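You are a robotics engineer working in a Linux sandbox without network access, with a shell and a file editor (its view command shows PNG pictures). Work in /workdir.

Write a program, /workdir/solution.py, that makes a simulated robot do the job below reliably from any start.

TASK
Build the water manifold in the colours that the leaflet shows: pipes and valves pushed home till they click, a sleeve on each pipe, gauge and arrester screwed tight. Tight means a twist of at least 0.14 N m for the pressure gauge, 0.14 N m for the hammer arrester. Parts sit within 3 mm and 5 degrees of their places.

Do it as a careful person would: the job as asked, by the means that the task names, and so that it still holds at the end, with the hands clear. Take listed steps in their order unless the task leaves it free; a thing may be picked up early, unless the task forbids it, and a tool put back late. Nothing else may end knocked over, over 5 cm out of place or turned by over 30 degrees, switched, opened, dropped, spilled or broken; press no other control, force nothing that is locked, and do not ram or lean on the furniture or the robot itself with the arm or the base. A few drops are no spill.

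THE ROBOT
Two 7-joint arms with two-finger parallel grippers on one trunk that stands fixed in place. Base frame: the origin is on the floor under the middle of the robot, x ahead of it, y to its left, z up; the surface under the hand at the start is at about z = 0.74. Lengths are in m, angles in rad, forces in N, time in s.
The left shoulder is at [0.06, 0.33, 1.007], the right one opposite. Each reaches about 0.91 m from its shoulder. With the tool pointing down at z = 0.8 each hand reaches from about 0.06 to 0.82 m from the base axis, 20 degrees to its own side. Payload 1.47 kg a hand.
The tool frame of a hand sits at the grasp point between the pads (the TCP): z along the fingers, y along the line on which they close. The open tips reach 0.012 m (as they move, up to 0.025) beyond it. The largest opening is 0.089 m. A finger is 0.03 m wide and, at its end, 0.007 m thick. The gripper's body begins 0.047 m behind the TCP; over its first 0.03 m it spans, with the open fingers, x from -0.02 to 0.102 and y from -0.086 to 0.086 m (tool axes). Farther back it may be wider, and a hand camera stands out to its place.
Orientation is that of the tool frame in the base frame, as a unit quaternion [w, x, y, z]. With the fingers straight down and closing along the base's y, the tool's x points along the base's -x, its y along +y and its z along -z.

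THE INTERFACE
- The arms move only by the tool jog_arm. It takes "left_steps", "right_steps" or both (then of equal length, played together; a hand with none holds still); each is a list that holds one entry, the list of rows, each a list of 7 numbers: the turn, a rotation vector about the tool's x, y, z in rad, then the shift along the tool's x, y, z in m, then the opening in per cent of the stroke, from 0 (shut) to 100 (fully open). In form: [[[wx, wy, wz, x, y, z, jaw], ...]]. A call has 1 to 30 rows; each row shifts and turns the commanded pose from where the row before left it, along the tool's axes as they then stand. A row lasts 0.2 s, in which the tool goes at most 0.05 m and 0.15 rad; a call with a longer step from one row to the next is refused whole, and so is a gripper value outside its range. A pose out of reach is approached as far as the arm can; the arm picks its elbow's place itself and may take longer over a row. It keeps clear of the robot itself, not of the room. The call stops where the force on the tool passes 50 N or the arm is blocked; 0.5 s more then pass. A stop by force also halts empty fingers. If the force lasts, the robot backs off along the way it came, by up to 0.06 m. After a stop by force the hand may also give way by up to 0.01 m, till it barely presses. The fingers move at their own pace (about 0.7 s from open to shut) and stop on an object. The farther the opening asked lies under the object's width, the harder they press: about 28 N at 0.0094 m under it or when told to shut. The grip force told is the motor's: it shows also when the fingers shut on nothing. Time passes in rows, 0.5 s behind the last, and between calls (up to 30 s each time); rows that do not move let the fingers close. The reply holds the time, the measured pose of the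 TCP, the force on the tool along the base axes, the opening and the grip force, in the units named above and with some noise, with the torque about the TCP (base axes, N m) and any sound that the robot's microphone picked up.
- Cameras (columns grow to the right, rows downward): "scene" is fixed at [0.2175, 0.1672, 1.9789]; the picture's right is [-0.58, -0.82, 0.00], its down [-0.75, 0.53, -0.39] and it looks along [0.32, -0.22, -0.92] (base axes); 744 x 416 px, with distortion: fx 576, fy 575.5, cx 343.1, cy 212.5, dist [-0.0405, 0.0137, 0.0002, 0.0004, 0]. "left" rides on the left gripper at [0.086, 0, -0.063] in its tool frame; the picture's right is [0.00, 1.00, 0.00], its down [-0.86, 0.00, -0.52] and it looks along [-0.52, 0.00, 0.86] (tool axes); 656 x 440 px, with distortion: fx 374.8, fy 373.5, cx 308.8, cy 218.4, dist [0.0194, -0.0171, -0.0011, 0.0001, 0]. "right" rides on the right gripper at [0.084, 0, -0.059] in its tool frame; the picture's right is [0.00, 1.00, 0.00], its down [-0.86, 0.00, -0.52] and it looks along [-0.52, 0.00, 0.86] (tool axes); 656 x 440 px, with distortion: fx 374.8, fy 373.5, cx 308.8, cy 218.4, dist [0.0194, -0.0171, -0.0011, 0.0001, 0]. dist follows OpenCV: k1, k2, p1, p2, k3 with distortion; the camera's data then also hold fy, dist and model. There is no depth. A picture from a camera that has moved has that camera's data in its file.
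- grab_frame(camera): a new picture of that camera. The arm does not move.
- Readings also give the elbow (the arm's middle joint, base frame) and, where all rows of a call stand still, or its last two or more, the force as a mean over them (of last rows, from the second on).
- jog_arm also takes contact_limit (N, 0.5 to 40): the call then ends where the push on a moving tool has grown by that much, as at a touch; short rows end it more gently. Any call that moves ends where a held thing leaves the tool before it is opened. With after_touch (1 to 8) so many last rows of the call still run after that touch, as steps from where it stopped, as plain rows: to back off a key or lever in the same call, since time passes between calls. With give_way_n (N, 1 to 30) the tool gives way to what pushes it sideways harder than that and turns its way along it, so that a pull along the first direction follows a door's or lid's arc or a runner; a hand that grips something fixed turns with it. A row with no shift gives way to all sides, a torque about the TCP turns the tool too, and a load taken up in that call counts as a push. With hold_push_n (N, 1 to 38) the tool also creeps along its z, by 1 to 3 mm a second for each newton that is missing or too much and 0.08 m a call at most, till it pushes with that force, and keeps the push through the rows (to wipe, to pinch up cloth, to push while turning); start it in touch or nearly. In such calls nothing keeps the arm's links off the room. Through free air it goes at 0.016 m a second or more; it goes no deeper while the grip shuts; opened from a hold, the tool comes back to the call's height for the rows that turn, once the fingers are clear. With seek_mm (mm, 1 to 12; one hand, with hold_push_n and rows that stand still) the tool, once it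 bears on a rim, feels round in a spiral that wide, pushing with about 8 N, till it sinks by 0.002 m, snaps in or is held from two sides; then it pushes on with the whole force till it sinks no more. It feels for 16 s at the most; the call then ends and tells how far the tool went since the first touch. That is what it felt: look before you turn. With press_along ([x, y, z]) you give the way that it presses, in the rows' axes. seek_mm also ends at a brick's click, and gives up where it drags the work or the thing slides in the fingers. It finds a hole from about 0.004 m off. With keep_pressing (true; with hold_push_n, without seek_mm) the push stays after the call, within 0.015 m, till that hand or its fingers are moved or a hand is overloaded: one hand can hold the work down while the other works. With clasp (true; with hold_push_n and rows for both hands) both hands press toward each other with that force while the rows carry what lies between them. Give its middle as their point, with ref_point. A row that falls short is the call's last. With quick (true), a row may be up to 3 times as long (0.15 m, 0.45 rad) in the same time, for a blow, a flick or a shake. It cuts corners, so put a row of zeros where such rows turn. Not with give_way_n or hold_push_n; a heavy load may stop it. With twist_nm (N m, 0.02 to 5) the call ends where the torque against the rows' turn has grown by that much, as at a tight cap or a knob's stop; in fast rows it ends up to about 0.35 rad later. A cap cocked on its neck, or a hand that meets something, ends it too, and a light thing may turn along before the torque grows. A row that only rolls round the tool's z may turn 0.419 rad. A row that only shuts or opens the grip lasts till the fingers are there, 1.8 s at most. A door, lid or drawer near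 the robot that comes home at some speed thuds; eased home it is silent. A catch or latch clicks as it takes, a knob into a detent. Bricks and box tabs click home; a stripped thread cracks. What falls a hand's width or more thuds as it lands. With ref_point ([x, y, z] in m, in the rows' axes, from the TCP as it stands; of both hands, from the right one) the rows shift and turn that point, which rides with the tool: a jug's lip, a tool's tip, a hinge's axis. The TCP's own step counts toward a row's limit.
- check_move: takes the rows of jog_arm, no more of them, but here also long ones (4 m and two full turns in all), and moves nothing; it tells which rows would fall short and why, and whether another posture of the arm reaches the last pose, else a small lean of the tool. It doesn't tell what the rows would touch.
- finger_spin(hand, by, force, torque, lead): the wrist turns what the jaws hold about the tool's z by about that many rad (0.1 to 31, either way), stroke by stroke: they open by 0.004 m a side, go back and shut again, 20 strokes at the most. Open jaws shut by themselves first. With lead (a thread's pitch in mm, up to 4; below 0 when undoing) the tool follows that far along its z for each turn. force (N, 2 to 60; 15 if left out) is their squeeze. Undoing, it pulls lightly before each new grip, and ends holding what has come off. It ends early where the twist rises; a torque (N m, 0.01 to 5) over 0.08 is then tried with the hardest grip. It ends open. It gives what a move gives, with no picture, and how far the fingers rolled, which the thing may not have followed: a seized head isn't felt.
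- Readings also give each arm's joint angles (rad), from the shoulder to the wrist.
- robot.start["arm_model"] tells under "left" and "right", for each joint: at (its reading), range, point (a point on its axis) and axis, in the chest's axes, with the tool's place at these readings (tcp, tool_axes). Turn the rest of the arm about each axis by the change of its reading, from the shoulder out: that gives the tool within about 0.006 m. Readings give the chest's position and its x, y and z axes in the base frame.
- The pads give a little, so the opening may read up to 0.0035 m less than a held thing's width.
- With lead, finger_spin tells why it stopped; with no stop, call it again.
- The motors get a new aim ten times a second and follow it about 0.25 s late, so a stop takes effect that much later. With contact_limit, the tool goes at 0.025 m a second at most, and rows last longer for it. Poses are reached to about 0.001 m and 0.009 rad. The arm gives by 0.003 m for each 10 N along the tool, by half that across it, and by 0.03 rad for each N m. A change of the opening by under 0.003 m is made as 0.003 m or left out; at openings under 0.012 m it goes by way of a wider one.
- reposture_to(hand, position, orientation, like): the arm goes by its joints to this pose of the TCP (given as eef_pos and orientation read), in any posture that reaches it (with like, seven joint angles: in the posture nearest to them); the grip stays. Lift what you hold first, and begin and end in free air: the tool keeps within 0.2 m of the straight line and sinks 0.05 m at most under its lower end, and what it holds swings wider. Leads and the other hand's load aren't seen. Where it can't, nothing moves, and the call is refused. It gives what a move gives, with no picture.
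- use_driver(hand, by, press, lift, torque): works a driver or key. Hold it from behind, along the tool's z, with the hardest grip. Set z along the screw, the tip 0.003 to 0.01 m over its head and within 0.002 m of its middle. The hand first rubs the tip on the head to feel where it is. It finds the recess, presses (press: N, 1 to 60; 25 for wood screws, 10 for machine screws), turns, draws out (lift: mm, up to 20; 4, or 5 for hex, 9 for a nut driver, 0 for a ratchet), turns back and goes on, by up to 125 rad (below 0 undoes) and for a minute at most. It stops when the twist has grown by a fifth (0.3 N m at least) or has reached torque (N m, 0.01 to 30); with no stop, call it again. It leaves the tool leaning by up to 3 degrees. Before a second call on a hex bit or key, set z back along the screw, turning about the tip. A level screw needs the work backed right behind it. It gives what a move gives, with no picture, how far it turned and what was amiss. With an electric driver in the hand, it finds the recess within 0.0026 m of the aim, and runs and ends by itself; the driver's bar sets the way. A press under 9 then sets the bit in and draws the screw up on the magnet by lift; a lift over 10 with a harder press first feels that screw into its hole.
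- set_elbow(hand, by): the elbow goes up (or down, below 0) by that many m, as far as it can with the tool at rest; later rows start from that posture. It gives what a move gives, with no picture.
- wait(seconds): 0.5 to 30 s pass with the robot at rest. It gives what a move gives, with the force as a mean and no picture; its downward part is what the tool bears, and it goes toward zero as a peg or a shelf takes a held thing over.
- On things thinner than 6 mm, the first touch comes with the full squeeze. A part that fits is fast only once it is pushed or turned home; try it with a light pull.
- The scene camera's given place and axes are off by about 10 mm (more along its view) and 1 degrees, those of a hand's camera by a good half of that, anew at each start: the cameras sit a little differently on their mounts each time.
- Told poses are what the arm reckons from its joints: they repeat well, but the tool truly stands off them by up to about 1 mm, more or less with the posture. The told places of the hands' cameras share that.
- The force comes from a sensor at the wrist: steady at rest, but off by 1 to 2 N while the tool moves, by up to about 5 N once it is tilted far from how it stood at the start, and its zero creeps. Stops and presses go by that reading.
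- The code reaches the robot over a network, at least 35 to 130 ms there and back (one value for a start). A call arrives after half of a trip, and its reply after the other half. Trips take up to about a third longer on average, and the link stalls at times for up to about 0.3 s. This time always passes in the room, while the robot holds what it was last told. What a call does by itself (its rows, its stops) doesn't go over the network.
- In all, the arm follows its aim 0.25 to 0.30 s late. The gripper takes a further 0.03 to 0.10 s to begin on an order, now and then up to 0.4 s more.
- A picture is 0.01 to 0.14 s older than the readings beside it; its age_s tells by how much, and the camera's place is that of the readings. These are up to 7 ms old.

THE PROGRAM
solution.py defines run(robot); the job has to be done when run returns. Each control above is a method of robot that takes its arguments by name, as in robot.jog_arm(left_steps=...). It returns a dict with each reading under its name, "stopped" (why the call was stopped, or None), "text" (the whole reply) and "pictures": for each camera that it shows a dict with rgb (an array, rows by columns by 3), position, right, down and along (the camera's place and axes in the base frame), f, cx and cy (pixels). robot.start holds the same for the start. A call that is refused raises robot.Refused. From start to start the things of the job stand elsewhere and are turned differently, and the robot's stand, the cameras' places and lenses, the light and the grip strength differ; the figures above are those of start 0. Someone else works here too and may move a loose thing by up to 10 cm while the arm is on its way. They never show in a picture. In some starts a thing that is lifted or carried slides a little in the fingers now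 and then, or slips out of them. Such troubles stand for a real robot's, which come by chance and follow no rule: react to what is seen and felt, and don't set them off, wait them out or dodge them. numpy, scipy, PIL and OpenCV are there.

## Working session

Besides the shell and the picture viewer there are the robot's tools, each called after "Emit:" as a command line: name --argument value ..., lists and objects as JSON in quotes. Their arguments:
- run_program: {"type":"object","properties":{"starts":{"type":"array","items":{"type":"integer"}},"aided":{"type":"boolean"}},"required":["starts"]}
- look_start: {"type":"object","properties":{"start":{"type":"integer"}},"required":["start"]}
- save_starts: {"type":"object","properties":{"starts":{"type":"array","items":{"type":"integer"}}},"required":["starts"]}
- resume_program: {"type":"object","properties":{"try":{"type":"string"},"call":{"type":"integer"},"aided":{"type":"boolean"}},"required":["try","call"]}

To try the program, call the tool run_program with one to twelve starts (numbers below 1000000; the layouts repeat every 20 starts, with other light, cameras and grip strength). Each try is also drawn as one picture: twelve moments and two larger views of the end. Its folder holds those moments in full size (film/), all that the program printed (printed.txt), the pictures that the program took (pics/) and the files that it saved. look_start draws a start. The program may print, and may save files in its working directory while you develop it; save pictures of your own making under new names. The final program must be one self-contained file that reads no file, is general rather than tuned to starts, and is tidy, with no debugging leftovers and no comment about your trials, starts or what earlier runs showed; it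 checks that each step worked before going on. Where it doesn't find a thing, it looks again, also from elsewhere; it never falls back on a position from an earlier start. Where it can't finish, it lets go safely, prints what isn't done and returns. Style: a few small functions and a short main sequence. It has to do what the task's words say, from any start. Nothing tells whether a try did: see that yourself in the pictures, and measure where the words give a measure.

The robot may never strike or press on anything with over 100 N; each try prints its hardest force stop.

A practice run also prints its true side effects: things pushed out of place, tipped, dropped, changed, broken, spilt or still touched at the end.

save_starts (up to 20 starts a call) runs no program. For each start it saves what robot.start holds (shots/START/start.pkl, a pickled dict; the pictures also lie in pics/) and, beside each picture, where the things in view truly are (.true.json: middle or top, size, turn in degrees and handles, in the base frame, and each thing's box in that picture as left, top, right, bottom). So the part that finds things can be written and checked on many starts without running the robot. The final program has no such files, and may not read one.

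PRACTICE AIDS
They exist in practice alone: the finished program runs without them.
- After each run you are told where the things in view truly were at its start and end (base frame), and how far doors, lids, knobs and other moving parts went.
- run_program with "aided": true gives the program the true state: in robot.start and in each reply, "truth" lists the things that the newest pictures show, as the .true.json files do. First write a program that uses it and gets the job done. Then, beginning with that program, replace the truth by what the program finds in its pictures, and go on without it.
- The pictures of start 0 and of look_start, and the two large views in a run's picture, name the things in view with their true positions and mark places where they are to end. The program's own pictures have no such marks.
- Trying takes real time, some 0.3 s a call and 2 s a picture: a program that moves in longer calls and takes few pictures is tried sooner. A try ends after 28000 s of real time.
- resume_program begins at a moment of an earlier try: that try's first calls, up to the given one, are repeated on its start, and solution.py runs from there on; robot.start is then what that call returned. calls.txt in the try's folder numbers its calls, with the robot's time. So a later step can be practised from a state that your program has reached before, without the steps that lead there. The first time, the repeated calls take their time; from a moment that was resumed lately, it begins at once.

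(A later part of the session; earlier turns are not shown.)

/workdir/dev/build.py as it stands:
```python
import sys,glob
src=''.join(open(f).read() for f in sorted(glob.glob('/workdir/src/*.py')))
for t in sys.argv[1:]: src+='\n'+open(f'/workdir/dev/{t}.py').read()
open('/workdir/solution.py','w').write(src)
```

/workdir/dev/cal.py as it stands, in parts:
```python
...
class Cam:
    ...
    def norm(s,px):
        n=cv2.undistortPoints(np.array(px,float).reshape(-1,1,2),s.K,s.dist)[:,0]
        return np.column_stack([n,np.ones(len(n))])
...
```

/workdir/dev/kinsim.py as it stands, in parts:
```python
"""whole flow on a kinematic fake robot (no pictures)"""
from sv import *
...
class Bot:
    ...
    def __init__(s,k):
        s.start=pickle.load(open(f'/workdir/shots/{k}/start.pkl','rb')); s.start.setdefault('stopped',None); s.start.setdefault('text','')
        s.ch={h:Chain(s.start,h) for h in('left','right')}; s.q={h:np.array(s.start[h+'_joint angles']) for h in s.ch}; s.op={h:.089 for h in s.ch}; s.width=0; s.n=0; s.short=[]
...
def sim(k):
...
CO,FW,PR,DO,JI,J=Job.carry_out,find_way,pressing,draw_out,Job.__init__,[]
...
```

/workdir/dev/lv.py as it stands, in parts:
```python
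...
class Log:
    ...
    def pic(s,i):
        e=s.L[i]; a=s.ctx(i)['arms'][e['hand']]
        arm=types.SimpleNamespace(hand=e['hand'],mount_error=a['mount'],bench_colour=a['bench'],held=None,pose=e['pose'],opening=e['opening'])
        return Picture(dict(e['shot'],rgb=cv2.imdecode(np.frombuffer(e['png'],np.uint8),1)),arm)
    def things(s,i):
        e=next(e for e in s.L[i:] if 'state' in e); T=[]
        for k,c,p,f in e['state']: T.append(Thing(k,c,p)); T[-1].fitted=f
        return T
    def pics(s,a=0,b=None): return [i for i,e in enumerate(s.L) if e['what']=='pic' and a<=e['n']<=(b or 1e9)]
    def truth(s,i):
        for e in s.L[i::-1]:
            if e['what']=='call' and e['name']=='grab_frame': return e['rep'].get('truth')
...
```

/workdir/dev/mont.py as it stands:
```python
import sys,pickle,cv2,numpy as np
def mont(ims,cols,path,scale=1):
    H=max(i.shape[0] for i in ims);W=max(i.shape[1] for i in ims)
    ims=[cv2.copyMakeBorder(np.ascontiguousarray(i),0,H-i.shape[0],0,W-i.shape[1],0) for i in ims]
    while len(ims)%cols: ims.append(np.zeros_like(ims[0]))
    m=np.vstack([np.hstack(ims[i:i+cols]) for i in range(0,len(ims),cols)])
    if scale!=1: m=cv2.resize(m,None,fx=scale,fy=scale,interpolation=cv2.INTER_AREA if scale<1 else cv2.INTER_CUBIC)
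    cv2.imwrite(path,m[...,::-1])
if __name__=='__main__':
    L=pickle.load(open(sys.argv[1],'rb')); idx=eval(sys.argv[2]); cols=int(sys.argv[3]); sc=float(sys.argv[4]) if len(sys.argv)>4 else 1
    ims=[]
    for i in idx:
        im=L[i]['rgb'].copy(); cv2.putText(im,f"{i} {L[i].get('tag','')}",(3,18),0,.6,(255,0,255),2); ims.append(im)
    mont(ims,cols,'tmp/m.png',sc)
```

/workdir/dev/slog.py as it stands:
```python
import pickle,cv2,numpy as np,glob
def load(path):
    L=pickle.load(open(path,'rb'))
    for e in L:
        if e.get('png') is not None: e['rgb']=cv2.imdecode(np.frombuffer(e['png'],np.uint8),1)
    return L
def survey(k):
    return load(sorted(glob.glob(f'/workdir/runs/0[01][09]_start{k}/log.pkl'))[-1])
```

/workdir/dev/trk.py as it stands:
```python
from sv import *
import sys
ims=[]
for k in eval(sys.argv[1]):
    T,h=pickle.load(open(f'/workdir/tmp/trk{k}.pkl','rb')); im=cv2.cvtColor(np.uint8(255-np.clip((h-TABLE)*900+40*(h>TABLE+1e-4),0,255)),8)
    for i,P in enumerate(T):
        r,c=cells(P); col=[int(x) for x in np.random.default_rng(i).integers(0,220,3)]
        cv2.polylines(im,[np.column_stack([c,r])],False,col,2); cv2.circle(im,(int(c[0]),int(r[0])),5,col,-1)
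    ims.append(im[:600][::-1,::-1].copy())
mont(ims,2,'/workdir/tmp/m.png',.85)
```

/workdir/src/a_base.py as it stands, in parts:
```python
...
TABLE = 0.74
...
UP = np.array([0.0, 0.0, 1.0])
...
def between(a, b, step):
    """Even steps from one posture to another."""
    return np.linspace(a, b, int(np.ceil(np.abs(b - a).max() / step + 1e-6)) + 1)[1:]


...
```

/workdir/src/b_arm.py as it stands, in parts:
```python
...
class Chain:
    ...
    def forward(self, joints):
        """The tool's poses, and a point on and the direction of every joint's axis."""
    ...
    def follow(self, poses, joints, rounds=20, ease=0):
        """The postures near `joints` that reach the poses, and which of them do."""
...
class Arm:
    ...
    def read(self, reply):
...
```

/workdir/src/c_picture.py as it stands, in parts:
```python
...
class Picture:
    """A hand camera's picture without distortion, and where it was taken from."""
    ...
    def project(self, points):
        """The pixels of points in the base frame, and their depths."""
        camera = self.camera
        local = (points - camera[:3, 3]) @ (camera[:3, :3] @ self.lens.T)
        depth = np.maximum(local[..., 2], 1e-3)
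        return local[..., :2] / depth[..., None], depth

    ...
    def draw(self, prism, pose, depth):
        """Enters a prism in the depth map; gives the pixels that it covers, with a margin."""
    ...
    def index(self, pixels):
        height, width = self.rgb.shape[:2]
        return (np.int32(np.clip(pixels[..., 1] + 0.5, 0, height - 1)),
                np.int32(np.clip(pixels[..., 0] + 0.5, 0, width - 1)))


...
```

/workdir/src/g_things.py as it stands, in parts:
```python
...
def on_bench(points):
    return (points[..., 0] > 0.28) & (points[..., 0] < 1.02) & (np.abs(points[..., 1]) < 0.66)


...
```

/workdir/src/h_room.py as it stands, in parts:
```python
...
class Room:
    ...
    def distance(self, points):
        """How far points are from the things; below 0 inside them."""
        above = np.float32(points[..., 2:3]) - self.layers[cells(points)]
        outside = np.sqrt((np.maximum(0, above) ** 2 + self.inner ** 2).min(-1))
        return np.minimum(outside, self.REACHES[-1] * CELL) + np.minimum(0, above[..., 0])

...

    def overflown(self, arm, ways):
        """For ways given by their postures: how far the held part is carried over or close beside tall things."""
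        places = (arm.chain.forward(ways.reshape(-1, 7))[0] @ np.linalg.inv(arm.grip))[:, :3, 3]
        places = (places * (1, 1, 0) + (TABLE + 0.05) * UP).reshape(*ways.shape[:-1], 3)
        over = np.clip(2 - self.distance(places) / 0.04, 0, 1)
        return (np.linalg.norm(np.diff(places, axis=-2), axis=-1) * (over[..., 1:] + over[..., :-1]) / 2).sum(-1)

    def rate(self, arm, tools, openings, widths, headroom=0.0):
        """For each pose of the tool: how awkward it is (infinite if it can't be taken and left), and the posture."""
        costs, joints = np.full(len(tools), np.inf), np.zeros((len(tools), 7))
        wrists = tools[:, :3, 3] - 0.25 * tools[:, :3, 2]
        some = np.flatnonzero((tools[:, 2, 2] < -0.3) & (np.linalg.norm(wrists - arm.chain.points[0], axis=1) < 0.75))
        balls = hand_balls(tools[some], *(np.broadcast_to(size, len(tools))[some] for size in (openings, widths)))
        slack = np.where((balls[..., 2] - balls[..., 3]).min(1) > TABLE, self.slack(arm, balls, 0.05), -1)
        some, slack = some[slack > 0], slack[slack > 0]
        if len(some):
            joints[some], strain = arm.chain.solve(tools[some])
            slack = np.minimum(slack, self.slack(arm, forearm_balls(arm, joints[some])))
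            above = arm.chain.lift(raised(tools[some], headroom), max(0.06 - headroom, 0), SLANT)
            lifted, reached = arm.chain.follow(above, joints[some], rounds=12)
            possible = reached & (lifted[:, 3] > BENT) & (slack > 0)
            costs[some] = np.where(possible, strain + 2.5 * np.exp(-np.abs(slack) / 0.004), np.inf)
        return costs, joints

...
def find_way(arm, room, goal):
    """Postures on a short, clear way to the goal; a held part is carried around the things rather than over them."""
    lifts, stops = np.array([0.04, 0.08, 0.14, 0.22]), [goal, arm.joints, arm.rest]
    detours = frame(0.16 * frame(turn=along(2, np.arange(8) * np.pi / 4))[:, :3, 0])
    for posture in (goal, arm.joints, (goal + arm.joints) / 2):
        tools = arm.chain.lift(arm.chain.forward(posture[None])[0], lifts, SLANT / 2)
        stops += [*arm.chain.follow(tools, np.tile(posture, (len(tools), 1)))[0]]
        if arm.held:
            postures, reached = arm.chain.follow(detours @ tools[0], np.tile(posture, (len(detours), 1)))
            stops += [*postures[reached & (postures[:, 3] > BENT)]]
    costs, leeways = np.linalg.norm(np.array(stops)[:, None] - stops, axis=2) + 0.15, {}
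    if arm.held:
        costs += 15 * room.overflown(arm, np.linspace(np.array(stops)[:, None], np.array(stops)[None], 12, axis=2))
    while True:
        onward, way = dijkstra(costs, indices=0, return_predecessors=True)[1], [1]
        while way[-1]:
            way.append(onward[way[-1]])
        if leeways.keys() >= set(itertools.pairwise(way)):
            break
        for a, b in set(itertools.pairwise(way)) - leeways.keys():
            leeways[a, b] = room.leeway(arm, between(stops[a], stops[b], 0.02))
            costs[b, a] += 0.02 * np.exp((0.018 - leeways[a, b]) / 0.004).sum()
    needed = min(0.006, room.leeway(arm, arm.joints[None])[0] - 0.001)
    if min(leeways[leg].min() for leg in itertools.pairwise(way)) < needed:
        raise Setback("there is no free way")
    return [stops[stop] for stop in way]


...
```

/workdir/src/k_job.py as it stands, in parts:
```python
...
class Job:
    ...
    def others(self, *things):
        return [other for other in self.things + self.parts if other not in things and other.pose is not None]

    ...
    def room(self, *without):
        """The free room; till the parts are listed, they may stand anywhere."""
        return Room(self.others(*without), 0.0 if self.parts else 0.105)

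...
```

View /workdir/tmp/m.png

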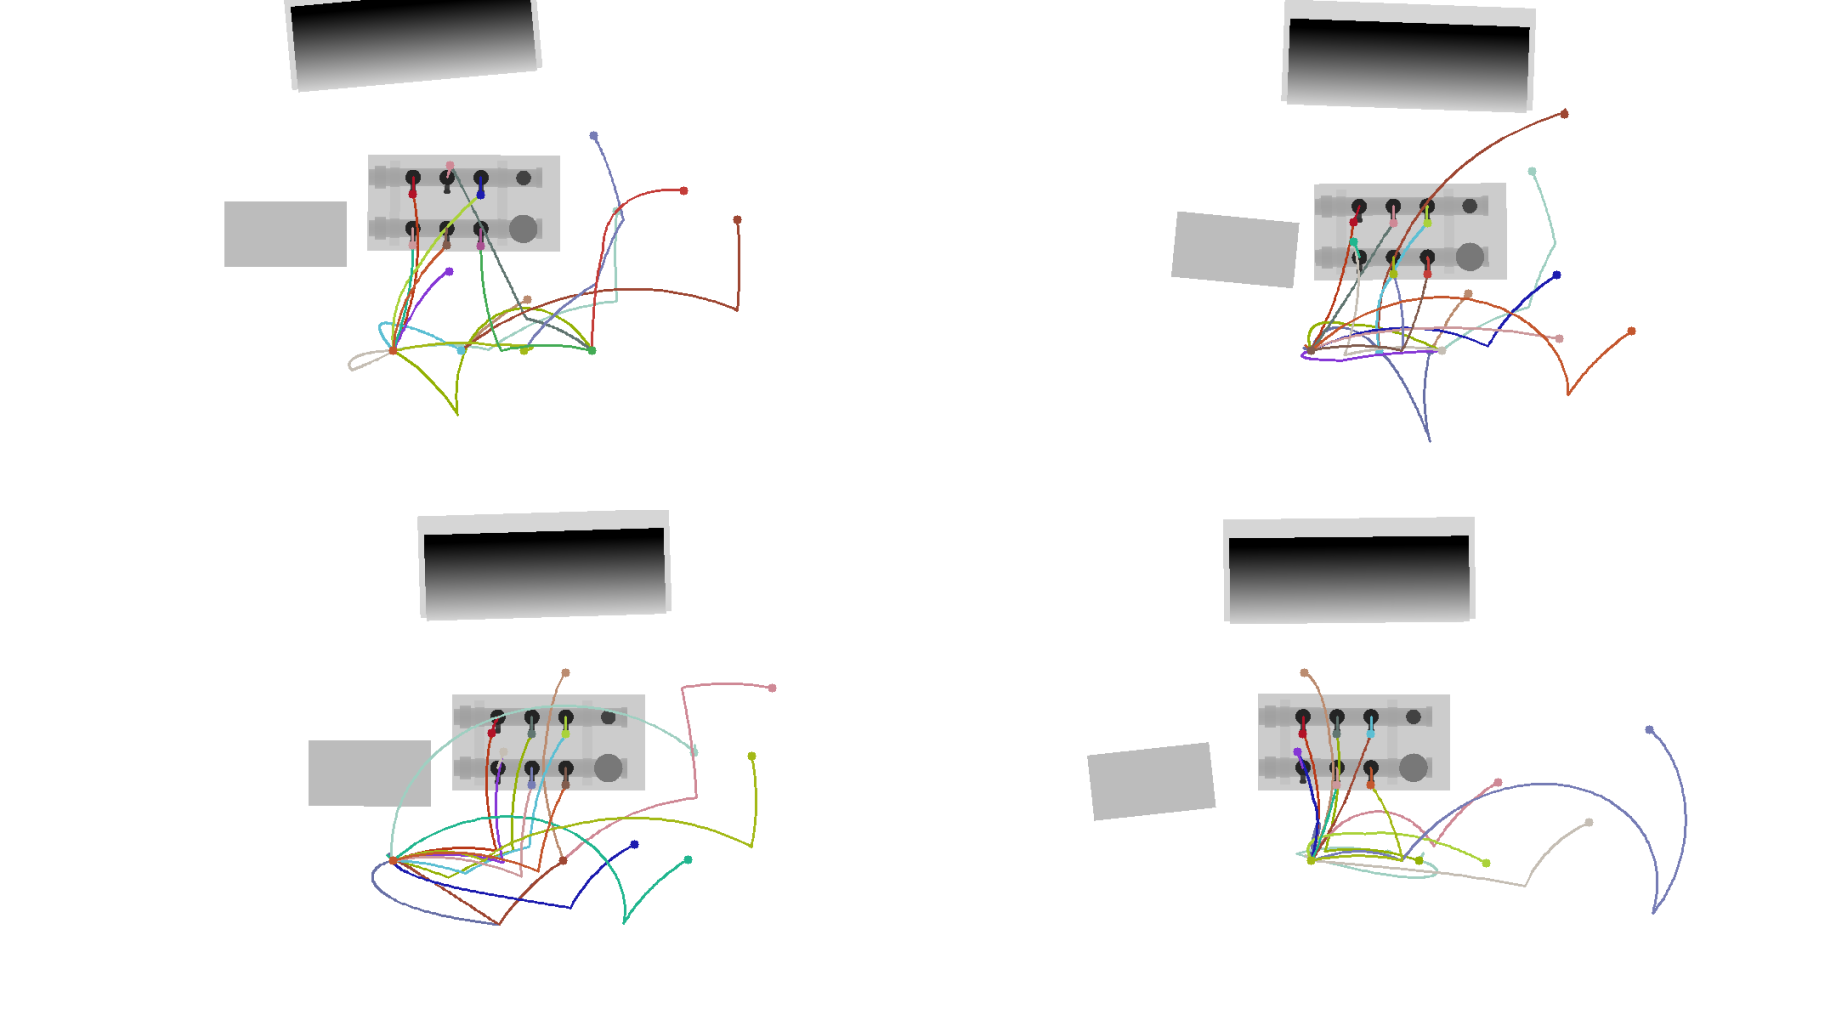

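```bash
cd /workdir/dev; cat > x.py <<'E'
from sv import *
ims=[]
for k in (0,7,13,19):
    S=pickle.load(open(f'/workdir/shots/{k}/start.pkl','rb'))['pictures']['scene']
    arm=types.SimpleNamespace(mount_error=np.zeros(6),pose=np.eye(4),opening=.08); p=Picture(S,arm)
    x,y=np.mgrid[1.3:-.1:-.003,1:-1:-.003]; px=np.float32(p.project(np.dstack([x,y,0*x+TABLE]))[0]); im=cv2.remap(p.rgb,px,None,1)
    for X in np.arange(0,1.3,.1): cv2.putText(im,'%.1f'%X,(0,int((1.3-X)/.003)+4),0,.4,(255,255,0),1); cv2.line(im,(30,int((1.3-X)/.003)),(60,int((1.3-X)/.003)),(255,255,0),1)
    cv2.rectangle(im,(int(.34/.003),int(.28/.003)),(int(1.66/.003),int(1.02/.003)),(255,0,255),1); ims.append(im)
mont(ims,2,'/workdir/tmp/m.png',1.2)
E
python3 x.py
```

```text
(no output)
```

View /workdir/tmp/m.png

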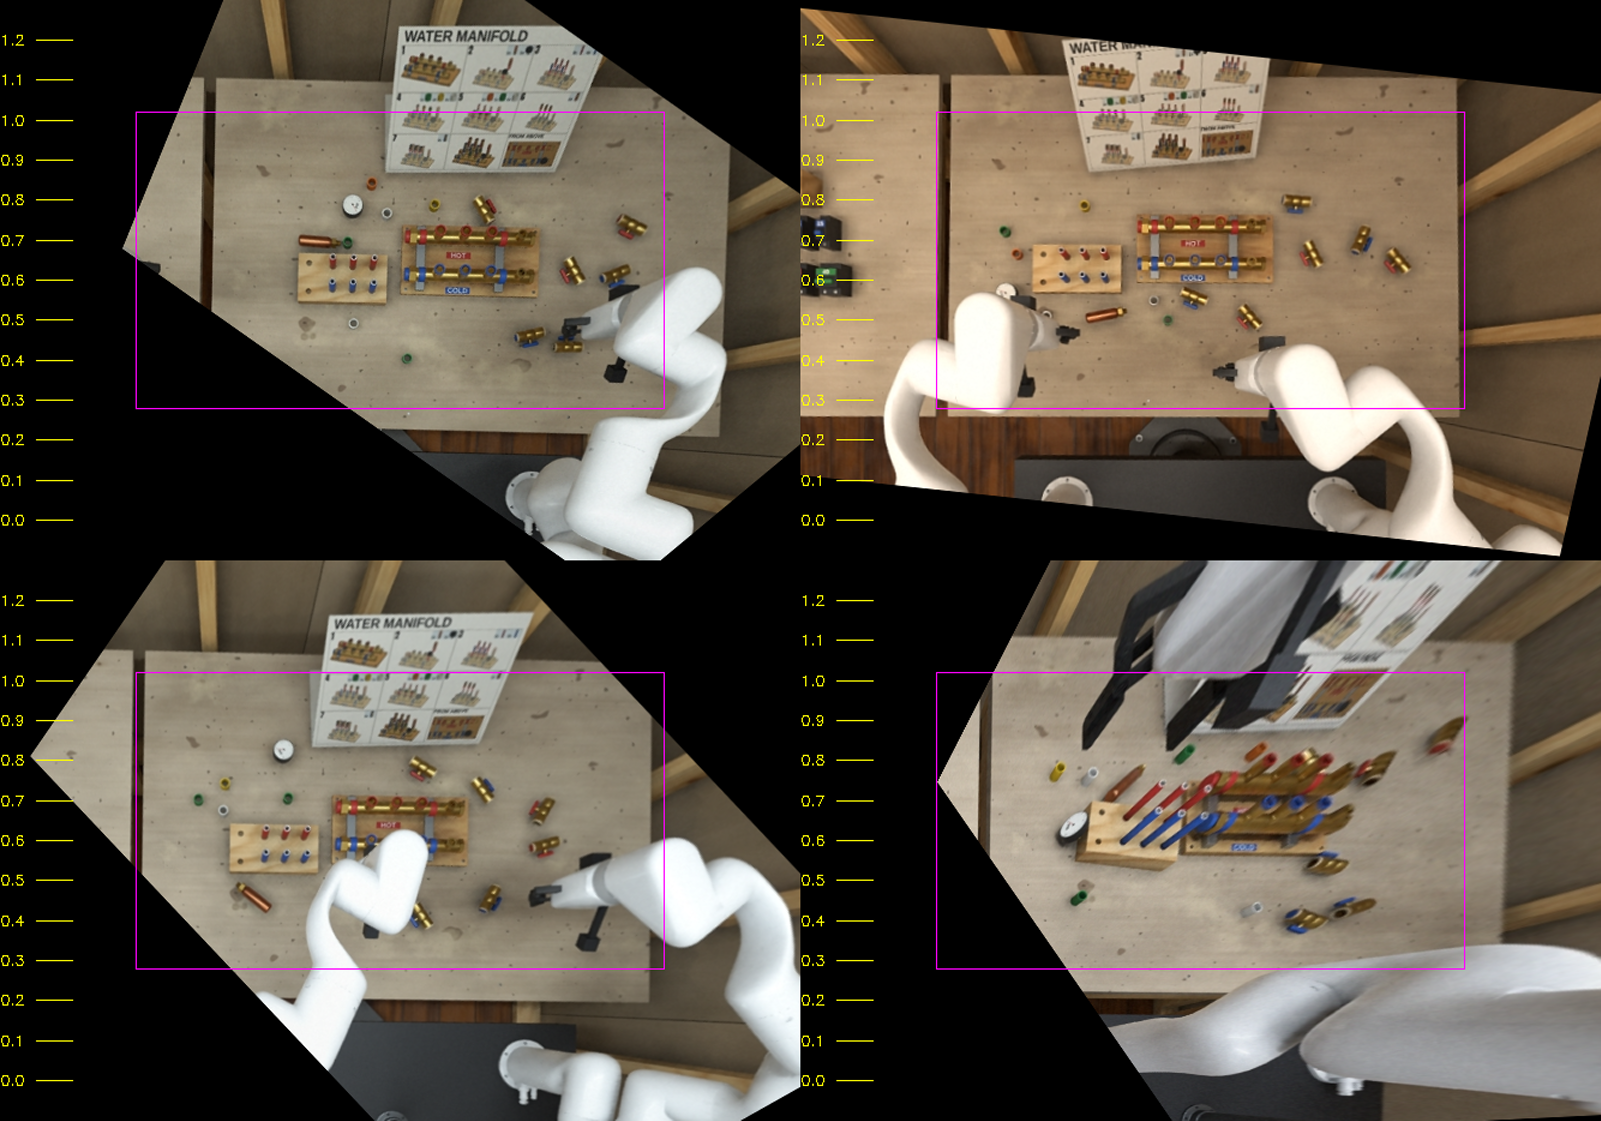

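```bash
cd /workdir; python3 - <<'E'
s=open('src/h_room.py').read()
a=s.index('    def overflown'); b=s.index('    def rate(')
s=s[:a]+'''    def exposure(self, arm, ways):
        """For ways given by their postures: how far the held part goes over tall things or the bench's edge."""
        places = (arm.chain.forward(ways.reshape(-1, 7))[0] @ np.linalg.inv(arm.grip))[:, :3, 3]
        places = (places * (1, 1, 0) + (TABLE + 0.05) * UP).reshape(*ways.shape[:-1], 3)
        free = np.min([self.distance(places), places[..., 0] - 0.3, 0.6 - np.abs(places[..., 1])], axis=0)
        risk = np.clip(2 - free / 0.04, 0, 1)
        return (np.linalg.norm(np.diff(places, axis=-2), axis=-1) * (risk[..., 1:] + risk[..., :-1]) / 2).sum(-1)

'''+s[b:]
s=s.replace('room.overflown','room.exposure')
open('src/h_room.py','w').write(s)
s=open('src/g_things.py').read()
s=s.replace('(points[..., 0] > 0.28)','(points[..., 0] > 0.26)')
open('src/g_things.py','w').write(s)
E
cd dev; cat > x.py <<'E'
import kinsim
from kinsim import *
FW0=kinsim.FW; S=[]
def fw(arm,room,goal):
    way=FW0(arm,room,goal)
    if arm.held:
        Q=np.vstack([between(*l,.02) for l in itertools.pairwise(way)]); e=room.exposure(arm,Q[None])[0]
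        if e>.25:
            T=arm.chain.forward(np.array(way))[0]; sys.stdout.write(f"{arm.held} {arm.hand} {e:.2f}\n{np.hstack([np.array(way),T[:,:3,3]])}\n")
            S.append((arm.hand,arm.joints,arm.grip,arm.opening,(arm.held.kind,arm.held.colour),goal,[(t.kind,t.colour,t.pose) for t in J[0].others(arm.held)]))
    return way
kinsim.FW=fw
sim(0); pickle.dump(S,open('/workdir/tmp/ways.pkl','wb'))
E
OMP_NUM_THREADS=1 python3 x.py
```

```text
gauge left 0.37
[[ 0.29  0.88 -0.02  1.12 -0.02  0.96  0.18  0.75  0.14  0.85]
 [ 0.61  0.59 -0.    1.39 -0.    0.93  0.03  0.62 -0.06  0.93]
 [ 0.93  0.54  0.02  1.69  0.01  0.74 -0.11  0.43 -0.18  0.85]]
arrester left 0.42
[[-0.07  0.71  0.04  1.47  0.57  1.09  1.16  0.68  0.26  0.83]
 [ 0.39  0.21  0.01  1.87  0.13  0.45  0.67  0.66  0.07  1.02]
 [ 0.8   0.38  0.06  2.34 -0.26 -0.66  0.09  0.42 -0.17  0.93]
 [ 0.82  0.48  0.05  2.32 -0.23 -0.71  0.06  0.42 -0.17  0.89]]
red pipe right 0.30
[[ 0.61  0.95  0.09  0.91  0.08  1.2  -1.02  0.61  0.13  0.88]
 [ 0.6   0.86  0.09  0.85  0.08  1.28 -1.01  0.61  0.13  0.96]
 [ 0.2   0.37  0.06  1.52  0.09  1.05 -0.66  0.66 -0.15  1.  ]
 [ 0.2   0.47  0.06  1.59  0.09  0.94 -0.67  0.66 -0.15  0.92]]
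red pipe right 0.31
[[ 0.65  0.91 -0.02  0.94  0.02  1.29  0.4   0.61  0.08  0.88]
 [ 0.41  0.64  0.01  0.92 -0.    1.48 -0.22  0.66 -0.07  1.05]
 [ 0.16  0.54  0.04  1.38 -0.02  1.22 -0.85  0.67 -0.22  0.94]]
blue pipe right 0.30
[[ 0.72  0.84  0.04  1.06 -0.04  1.24 -0.78  0.56  0.13  0.88]
 [ 0.72  0.75  0.05  1.   -0.03  1.34 -0.78  0.56  0.13  0.96]
 [ 0.31  0.19  0.02  1.72 -0.    1.17 -0.63  0.58 -0.15  1.  ]
 [ 0.31  0.29  0.02  1.81 -0.01  1.04 -0.63  0.58 -0.15  0.92]]
blue pipe right 0.26
[[ 0.69  0.69  0.    1.32 -0.    1.14 -0.05  0.56  0.08  0.88]
 [ 0.36 -0.03  0.14  2.07 -0.    1.07 -0.62  0.47 -0.1   0.97]
 [ 0.19  0.24  0.03  1.85 -0.01  1.05 -0.91  0.58 -0.22  0.93]]
green sleeve left 0.27
[[ 0.36  0.62 -0.06  1.64 -0.04  0.72  0.42  0.67  0.15  0.83]
 [ 0.52  0.49 -0.02  1.46 -0.01  0.96  0.11  0.64  0.01  0.96]
 [ 0.68  0.6   0.02  1.35  0.02  1.02 -0.19  0.57 -0.1   0.93]]
orange sleeve left 0.31
[[ 0.29  1.15  0.02  0.76  0.03  0.88 -0.14  0.82  0.09  0.83]
 [ 0.5   0.79  0.03  1.04  0.05  0.92 -0.19  0.72 -0.06  0.97]
 [ 0.71  0.62  0.04  1.39  0.07  0.8  -0.26  0.57 -0.16  0.94]]
red valve right 0.27
[[ 0.16  1.04  0.04  0.9   0.03  1.04 -0.4   0.79 -0.18  0.83]
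 [ 0.16  0.91  0.04  0.92  0.04  1.09 -0.39  0.79 -0.18  0.91]
 [ 0.22  0.25  0.06  1.52  0.1   1.06 -0.45  0.65 -0.14  1.08]
 [ 0.3  -0.02  0.07  2.54  0.16  0.46 -0.56  0.45 -0.17  0.83]]
red valve right 0.65
[[ 0.    0.93 -0.03  1.04 -0.24  1.63 -0.5   0.63 -0.4   0.83]
 [ 0.03  0.78 -0.05  0.66 -0.26  1.99 -0.58  0.63 -0.4   1.05]
 [ 0.91 -0.11  0.01  2.53  0.09 -0.48 -0.06  0.41  0.11  1.08]
 [ 0.91  0.48 -0.    2.51  0.04 -0.89 -0.    0.41  0.11  0.86]]
blue valve right 0.27
[[-0.45  0.14  0.    2.33  0.56  1.01  0.72  0.44 -0.41  0.83]
 [-0.24 -0.1   0.2   2.5   0.72  0.89  1.    0.44 -0.25  0.87]
 [ 0.91 -0.08  0.    2.54  0.08 -0.52 -0.05  0.41  0.11  1.07]
 [ 0.91  0.52 -0.    2.5   0.03 -0.92 -0.    0.41  0.11  0.85]]
0 EX [8.68 0.53 1.25] 96s calls 605 leeway [14. 27.] short [] gLS(10,10)1.3 gRF(0,0)0.0 aLS(-30,60)3.9 aRF(0,0)0.0 pLF(10,10)0.4 r0 pRF(10,10)0.4 r0 pRF(0,0)0.1 r0 pLF(0,0)0.1 l0 pRF(0,0)0.1 r0 pRF(0,0)0.1 r0 sLF(10,10)0.9 sRF(10,10)1.4 sRF(0,0)0.6 sLF(0,0)0.6 sLF(10,10)0.9 sLF(20,20)1.3 vRL(10,10)4.0 vRS(-30,60)2.3 vRF(0,0)0.4 r0 vRS(-30,60)2.7 vRF(0,0)0.6 r0 vRL(0,0)3.8 vRS(-30,60)2.4 vRF(0,0)0.6 r0 vRS(-30,60)2.3 vRF(0,0)0.3 l0 vRS(-30,60)2.5 vRF(0,0)0.6 r0 vRS(-30,60)2.6 vRF(0,0)0.6 r0 **The manifold is built.**
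```

```bash
cd /workdir; python3 - <<'E'
s=open('src/h_room.py').read()
s=s.replace('''            postures, reached = arm.chain.follow(detours @ tools[0], np.tile(posture, (len(detours), 1)))
''','''            tools = np.vstack([detours @ tools[0], detours @ tools[2]])
            postures, reached = arm.chain.follow(tools, np.tile(posture, (len(tools), 1)))
''')
open('src/h_room.py','w').write(s)
E
cd dev; export OMP_NUM_THREADS=1; (python3 kinsim.py "[7,4]" > ../tmp/k0.txt &  python3 kinsim.py "[0,5]" > ../tmp/k1.txt; wait); cut -c1-80 ../tmp/k0.txt ../tmp/k1.txt;python3 trk.py "[7,4,0,5]"
```

```text
7 EX [7.51 0.35 0.76] 151s calls 671 leeway [13. 27.] short [] gLS(0,0)1.3 gRF(0
4 EX [7.74 0.36 0.74] 116s calls 637 leeway [14. 27.] short [] sLS(20,20)2.0 vLL
0 EX [8.51 0.48 1.01] 97s calls 608 leeway [14. 27.] short [] gLS(10,10)1.3 gRF(
5 EX [6.39 0.49 0.93] 96s calls 634 leeway [14. 27.] short [] sLS(10,10)1.9 gLL(
```

View /workdir/tmp/m.png

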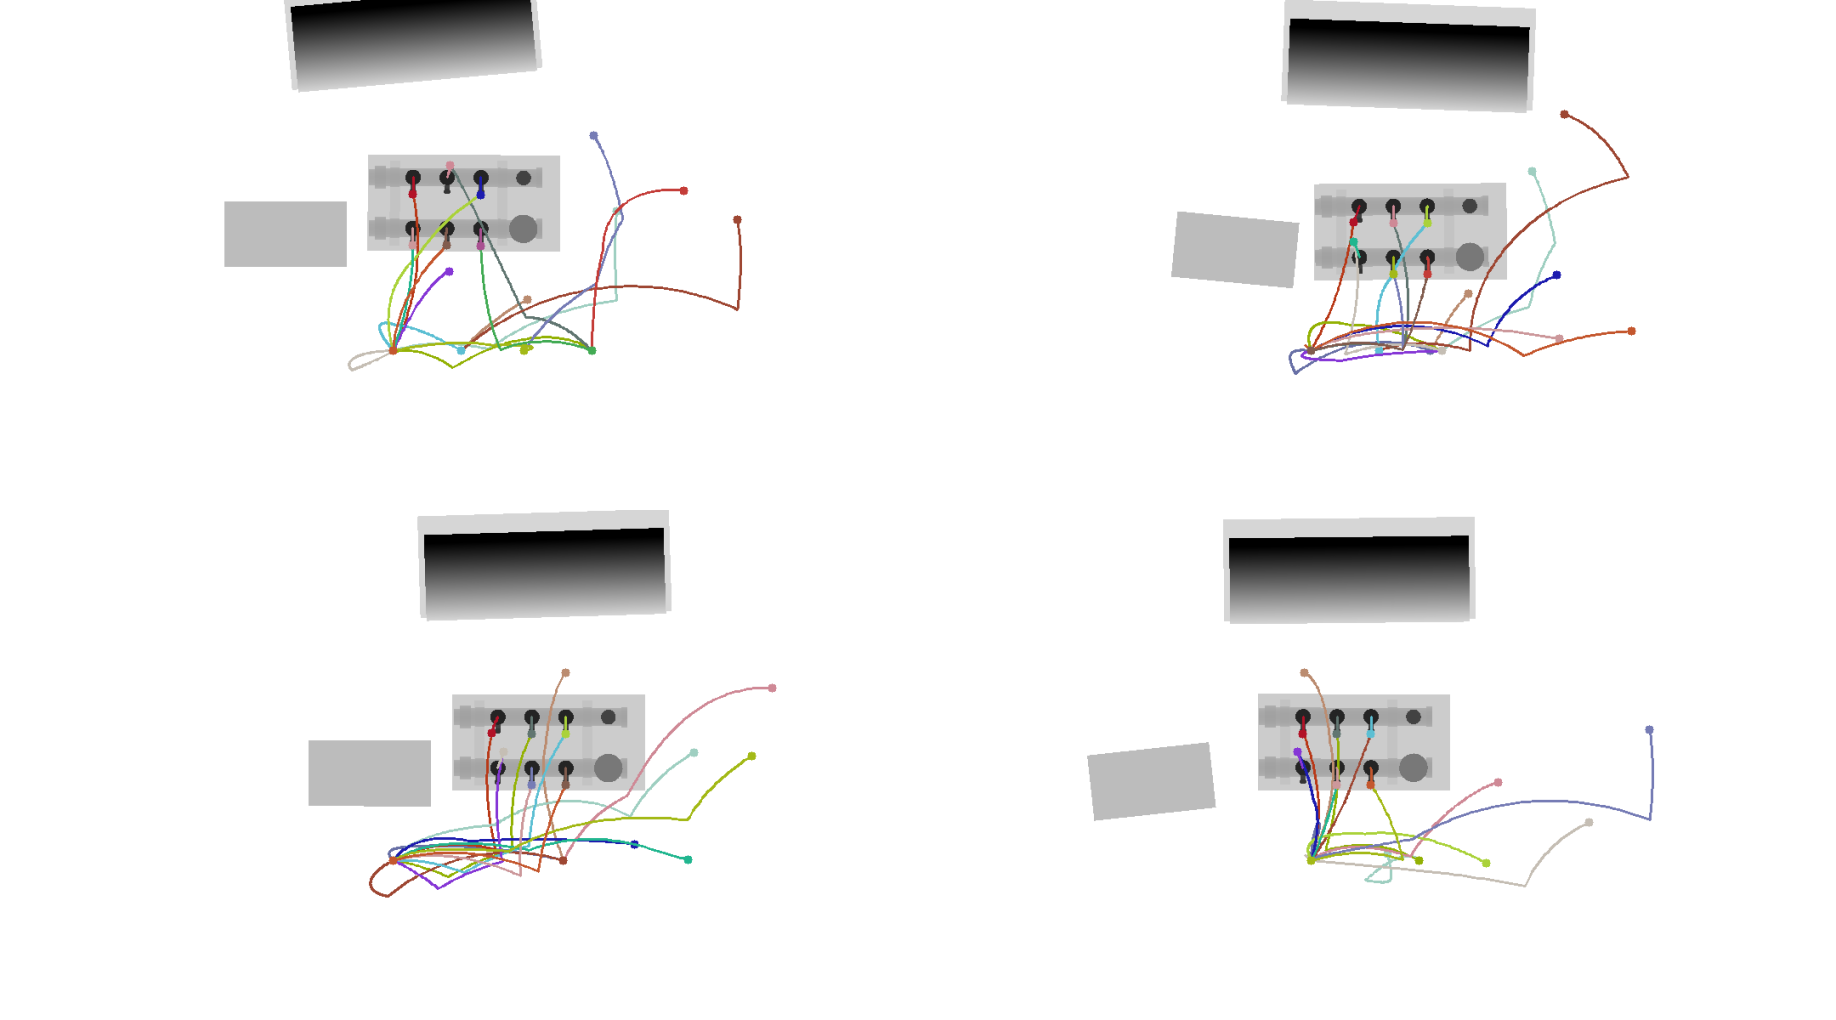

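```bash
cd /workdir/dev; for k in 100 104 107; do echo == $k; python3 lv.py 16 $k | grep -B3 -A1 "EXC take" | cut -c1-170; done
```

```text
== 100
58    read_leaflet {'red': ['white', 'yellow', 'green'], 'blue': ['white', 'green', 'orange']}
58 ===== ['gauge']
58 -- gauge left stop [ 0.43  -0.115  0.774] z1.0 cost 1.3 w 50.0 op 66.0 grip [ 2.  1. 13.] [-0.17 -0.04 -0.98]
68   EXC take Setback('the fingers did not close on it')
68   EXC work_on Setback('the fingers did not close on it')
== 104
494 ===== ['red valve']
494 -- red valve left stop [0.43  0.115 0.754] z-0.0 cost 5.8 w 70.4 op 86.4 grip [  1. -16.   0.] [-0.07  1.    0.  ]
499   EXC confirm Setback('it is not where it was')
499   EXC take Setback('it is not where it was')
499   EXC work_on Setback('it is not where it was')
--
605 ===== ['red valve']
605 -- red valve left stop [0.43  0.245 0.758] z0.0 cost 6.0 w 70.4 op 86.4 grip [5. 8. 0.] [-0.56 -0.83  0.  ]
628 -- red valve right stop [ 0.43  -0.005  0.775] z1.0 cost 2.6 w 38.3 op 54.3 grip [ 1. 12. 11.] [-0.4  -0.59 -0.71]
637   EXC take Setback('the fingers did not close on it')
637   EXC work_on Setback('the fingers did not close on it')
== 107
362 ===== ['white sleeve']
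362 -- white sleeve left final cost 0.8 w 23.0 op 39.0 grip [ 1. -3. 18.] [-0.04  0.17 -0.98]
367   EXC confirm Setback('it is not where it was')
367   EXC take Setback('it is not where it was')
367   EXC work_on Setback('it is not where it was')
```

```bash
cd /workdir/dev; python3 lv.py 16 100 58 70 | cut -c1-200; python3 lv.py 16 104 615 640 | cut -c1-200;  python3 lv.py 16 107 362 368 | cut -c1-200; cat > x.py <<'E'
from lv import *
ims=[]
for k,a,b in ((100,58,68),(104,628,637),(107,362,367)):
    g=Log(16,k); i=g.pics(a,b)[-1]; p=g.pic(i); ims.append(draw(p,g.things(i)))
    j=g.pics(b+1)[:12]
    print(k,[(t['name'],t['centre'],t.get('yaw'),t.get('tilt')) for t in g.truth(i) or []])
mont(ims,3,'/workdir/tmp/m.png',1)
E
python3 x.py
```

```text
58   PIC 92
58    read_leaflet {'red': ['white', 'yellow', 'green'], 'blue': ['white', 'green', 'orange']}
58 ===== ['gauge']
58 -- gauge left stop [ 0.43  -0.115  0.774] z1.0 cost 1.3 w 50.0 op 66.0 grip [ 2.  1. 13.] [-0.17 -0.04 -0.98]
59 128s r rep   [ 613.7 -441.9 1049.2] y-178 l32 F [-0.  1. -0.] o88.8 
60 130s r rep   [ 330.6 -479.5 1100. ] y180 l17 F [ 0.  0. -0.] o88.8 
61 132s l rep   [ 599.6  405.7 1070.1] y180 l12 F [-0.  1. -0.] o88.8 
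62 134s l rep   [754.9 136.3 847.1] y176 l10 F [ 0.  0. -0.] o88.8 
63 136s l jog 1r [0. 0. 0.]  [755.1 136.1 847.4] y176 l10 F [-0.  0. -0.] o88.8 
64   PIC 104
64     settle 0.93 [-2.1 -0.9  0. ]
64    confirm 0.002057930265401131
65 138s l jog 5r [-2.   1.  -0.3]  [752.7 135.7 847.4] y176 l10 F [-0.  0. -0.] o65.9 
66 141s l jog 13r [-10.4   0.   59.1] {'contact_limit': 4} [752.5 135.5 788. ] y176 l10 F [-0.  0. -0.] o65.9 
67 143s l jog 1r [0. 0. 0.]  [752.4 135.6 787.8] y176 l10 F [-0.  0. -0.] o0.0 
68 144s l jog 1r [0. 0. 0.]  [752.4 135.6 787.8] y176 l10 F [-0.  0. -0.] o65.9 
68   EXC take Setback('the fingers did not close on it')
68   EXC work_on Setback('the fingers did not close on it')
69 146s l jog 3r [  6.8  -0.1 -39.8]  [752.6 135.6 829. ] y176 l10 F [-0.  0.  0.] o65.9 
70 148s r jog 1r [ 0.6 -0.5  0.2]  [ 330.5 -479.6 1099.6] y180 l17 F [-0.  1.  0.] o88.8 
615 1261s l jog 1r [0. 0. 0.]  [ 526.7 -187.   763.1] y-3 l-10 F [ 0.  0. -0.] o70.0 
616 1263s l jog 5r [-12.5  -0.2 -69.2]  [ 527.6 -186.3  833.3] y-3 l-10 F [ 0.  0. -1.] o70.0 
617 1264s l rep   [ 527.3 -186.5  914.4] y-3 l-12 F [-0.  0. -1.] o70.0 
618 1266s l rep   [537.8  38.9 993.4] y63 l-4 F [ 0.  0. -1.] o70.0 
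619 1268s l rep   [429.6 245.3 832.4] y135 l-0 F [ 0.  0. -1.] o70.0 
620 1269s l jog 1r [0. 0. 0.]  [429.7 244.9 832.3] y135 l-0 F [ 0.  0. -1.] o70.0 
621   PIC 1199
621     settle 0.52 [-1.7  2.4 -2.1]
621     settle 0.64 [-4.3  3.4 -4.4]
622 1272s l jog 11r [ 5.4 -0.5 54.6] {'contact_limit': 4} [433.6 241.1 777.8] y135 l-0 F [ 0.  0. -1.] o70.0 
623 1275s l jog 16r [-0.  0. 18.] {'contact_limit': 3} [433.8 241.3 766.9] y135 l-0 F [0. 0. 0.] o70.0 stopped in row 13 (left hand): the force on the tool changed by as much as was asked; the command
624 1276s l jog 1r [0. 0. 0.]  [433.8 241.2 766.9] y135 l-0 F [ 0.  0. -0.] o79.6 
625 1278s l jog 5r [  0.   -0.3 -60. ]  [433.7 241.7 826.8] y135 l-0 F [ 0.  0. -0.] o79.6 
626 1279s l jog 1r [0. 0. 0.]  [433.9 241.5 826.7] y135 l-0 F [ 0.  0. -0.] o88.4 
627 1280s l jog 1r [0. 0. 0.]  [433.9 241.5 826.7] y135 l-0 F [ 0. -0. -0.] o88.4 
628   PIC 1214
628     settle 0.41 [0.7 1.6 0. ]
628    confirm 0.0
628 -- red valve right stop [ 0.43  -0.005  0.775] z1.0 cost 2.6 w 38.3 op 54.3 grip [ 1. 12. 11.] [-0.4  -0.59 -0.71]
629 1285s l rep   [ 329.9  480.4 1100.3] y-180 l17 F [ 0. -0. -0.] o88.4 
630 1288s r rep   [ 589.2 -177.  1087. ] y-158 l33 F [-0. -0. -0.] o88.9 
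631 1290s r rep   [417.6 240.9 828.5] y-135 l45 F [-0.  0. -0.] o88.9 
632 1292s r jog 1r [0. 0. 0.]  [418.  241.  829.1] y-135 l45 F [-0. -0.  0.] o88.9 
633   PIC 1226
633     settle 0.53 [1.7 0.3 0. ]
633    confirm 0.0019518643264581081
634 1294s r jog 5r [1. 1. 1.]  [420.1 241.6 829.1] y-135 l45 F [-0.  0.  0.] o53.9 
635 1297s r jog 13r [-42.4  -0.   42.4] {'contact_limit': 4} [419.5 241.5 769. ] y-135 l45 F [-0. -0. -0.] o53.9 
636 1298s r jog 1r [0. 0. 0.]  [420.  241.7 769.2] y-134 l45 F [1. 0. 2.] o42.9 
637 1300s r jog 1r [0. 0. 0.]  [420.  241.6 767.7] y-134 l45 F [ 0.  0. -0.] o53.9 
637   EXC take Setback('the fingers did not close on it')
637   EXC work_on Setback('the fingers did not close on it')
638 1300s l jog 1r [-0.  -0.4 -0.3]  [ 330.2  480.  1100.1] y-180 l17 F [-0. -0. -0.] o88.4 
639 1302s r jog 4r [ 41.7  -0.2 -41.1]  [419.6 241.2 827. ] y-134 l45 F [-0.  0. -0.] o53.9 
640 1305s r rep   [ 591.1 -178.4 1086.1] y-158 l33 F [-0. -0. -0.] o53.9 
362 789s l jog 5r [  0.7  -1.3 -43.4]  [642.7 -38.6 935. ] y120 l0 F [-0. -0.  0.] o0.0 
362    finish None
362 ===== ['white sleeve']
362 -- white sleeve left final cost 0.8 w 23.0 op 39.0 grip [ 1. -3. 18.] [-0.04  0.17 -0.98]
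363 791s l jog 1r [0. 0. 0.]  [643.2 -38.8 935.1] y120 l-0 F [-1. -0.  0.] o88.9 
364 793s l rep   [661.2 180.8 972.4] y134 l9 F [-0. -1.  0.] o88.9 
365 794s l rep   [515.7 383.3 828.6] y153 l10 F [-1. -0.  0.] o88.9 
366 795s l jog 1r [0. 0. 0.]  [515.9 383.3 828.8] y153 l10 F [-1. -0.  0.] o88.9 
367   PIC 705
367     settle 0.09 [3.9 2.8 0. ]
367   EXC confirm Setback('it is not where it was')
367   EXC take Setback('it is not where it was')
367   EXC work_on Setback('it is not where it was')
368 796s l jog 1r [-0.2 -0.1 -0.3]  [515.9 383.3 828.8] y153 l10 F [-1. -0.  0.] o88.9 
100 [('marker sleeve', [0.749, 0.05, 0.75], 14.0, 0), ('marker sleeve', [0.396, -0.01, 0.75], -22.0, 0), ('marker sleeve', [0.823, 0.088, 0.75], -155.0, 0), ('marker sleeve', [0.478, 0.125, 0.75], 135.0, 0), ('marker sleeve', [0.773, -0.068, 0.75], 179.0, 0), ('marker sleeve', [0.677, 0.144, 0.75], -56.0, 0), ('pipe stub', [0.557, 0.179, 0.793], -90.0, 0), ('pipe stub', [0.557, 0.131, 0.793], -90.0, 0), ('pipe stub', [0.557, 0.083, 0.793], -90.0, 0), ('pipe stub', [0.613, 0.179, 0.793], -90.0, 0), ('pipe stub', [0.613, 0.131, 0.793], -90.0, 0), ('pipe stub', [0.613, 0.083, 0.793], -90.0, 0), ('shut-off valve', [0.609, -0.52, 0.751], -158.0, 90), ('shut-off valve', [0.454, -0.313, 0.751], -167.0, 90), ('shut-off valve', [0.768, -0.196, 0.751], -58.0, 90), ('shut-off valve', [0.617, -0.41, 0.751], 120.0, 90)]
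104 [('marker sleeve', [0.685, 0.03, 0.835], -178.0, 0), ('marker sleeve', [0.595, -0.03, 0.835], 49.0, 0), ('marker sleeve', [0.595, -0.09, 0.835], 148.0, 0), ('marker sleeve', [0.595, 0.029, 0.835], 37.0, 0), ('marker sleeve', [0.685, -0.03, 0.835], -149.0, 0), ('marker sleeve', [0.685, -0.09, 0.835], -113.0, 0), ('pipe stub', [0.595, 0.03, 0.846], -38.0, 0), ('pipe stub', [0.595, -0.03, 0.846], -92.0, 0), ('pipe stub', [0.595, -0.09, 0.846], -133.0, 0), ('pipe stub', [0.685, 0.03, 0.846], -179.0, 0), ('pipe stub', [0.685, -0.03, 0.846], -100.0, 0), ('pipe stub', [0.685, -0.09, 0.846], -113.0, 0), ('shut-off valve', [0.555, -0.317, 0.751], 165.0, 90), ('shut-off valve', [0.747, -0.268, 0.751], 79.0, 90), ('shut-off valve', [0.424, 0.251, 0.751], -45.0, 90), ('shut-off valve', [0.851, -0.336, 0.751], -33.0, 90)]
107 [('marker sleeve', [0.561, 0.441, 0.75], -155.0, 0), ('marker sleeve', [0.511, 0.082, 0.75], 173.0, 0), ('marker sleeve', [0.673, 0.456, 0.75], -99.0, 0), ('marker sleeve', [0.559, 0.117, 0.75], 52.0, 0), ('marker sleeve', [0.794, 0.289, 0.75], -64.0, 0), ('marker sleeve', [0.73, 0.487, 0.75], 68.0, 0), ('pipe stub', [0.645, 0.08, 0.846], 165.0, 0), ('pipe stub', [0.645, 0.02, 0.846], -72.0, 0), ('pipe stub', [0.645, -0.04, 0.846], -139.0, 0), ('pipe stub', [0.735, 0.08, 0.846], -12.0, 0), ('pipe stub', [0.735, 0.02, 0.846], -5.0, 0), ('pipe stub', [0.735, -0.04, 0.846], -140.0, 0), ('shut-off valve', [0.563, 0.02, 0.751], 158.0, 90), ('shut-off valve', [0.709, -0.404, 0.751], -115.0, 90), ('shut-off valve', [0.802, -0.238, 0.751], 175.0, 90), ('shut-off valve', [0.657, -0.486, 0.751], 129.0, 90)]
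```

View /workdir/tmp/m.png

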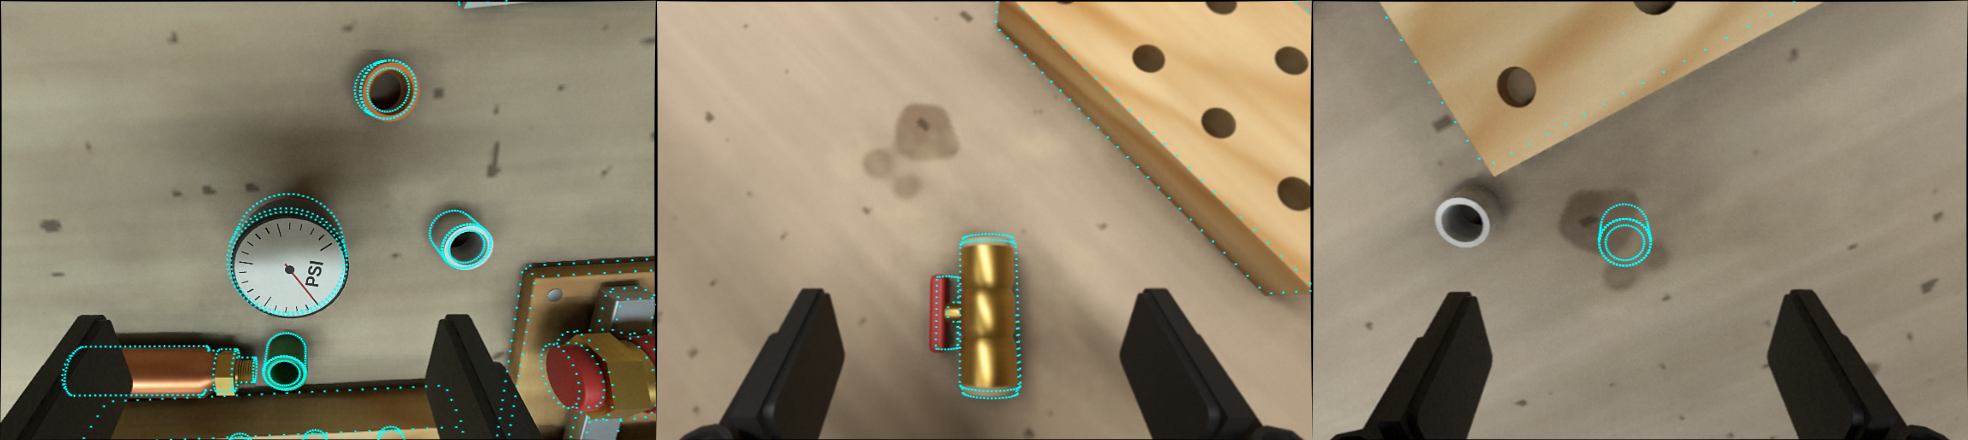

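```bash
cd /workdir; python3 dev/build.py t_log; python3 -c "import solution"; du -sh runs; df -h . | tail -1
```

```text
3.0G	runs
/dev/vda        252G  4.6G   77G   6% /
```

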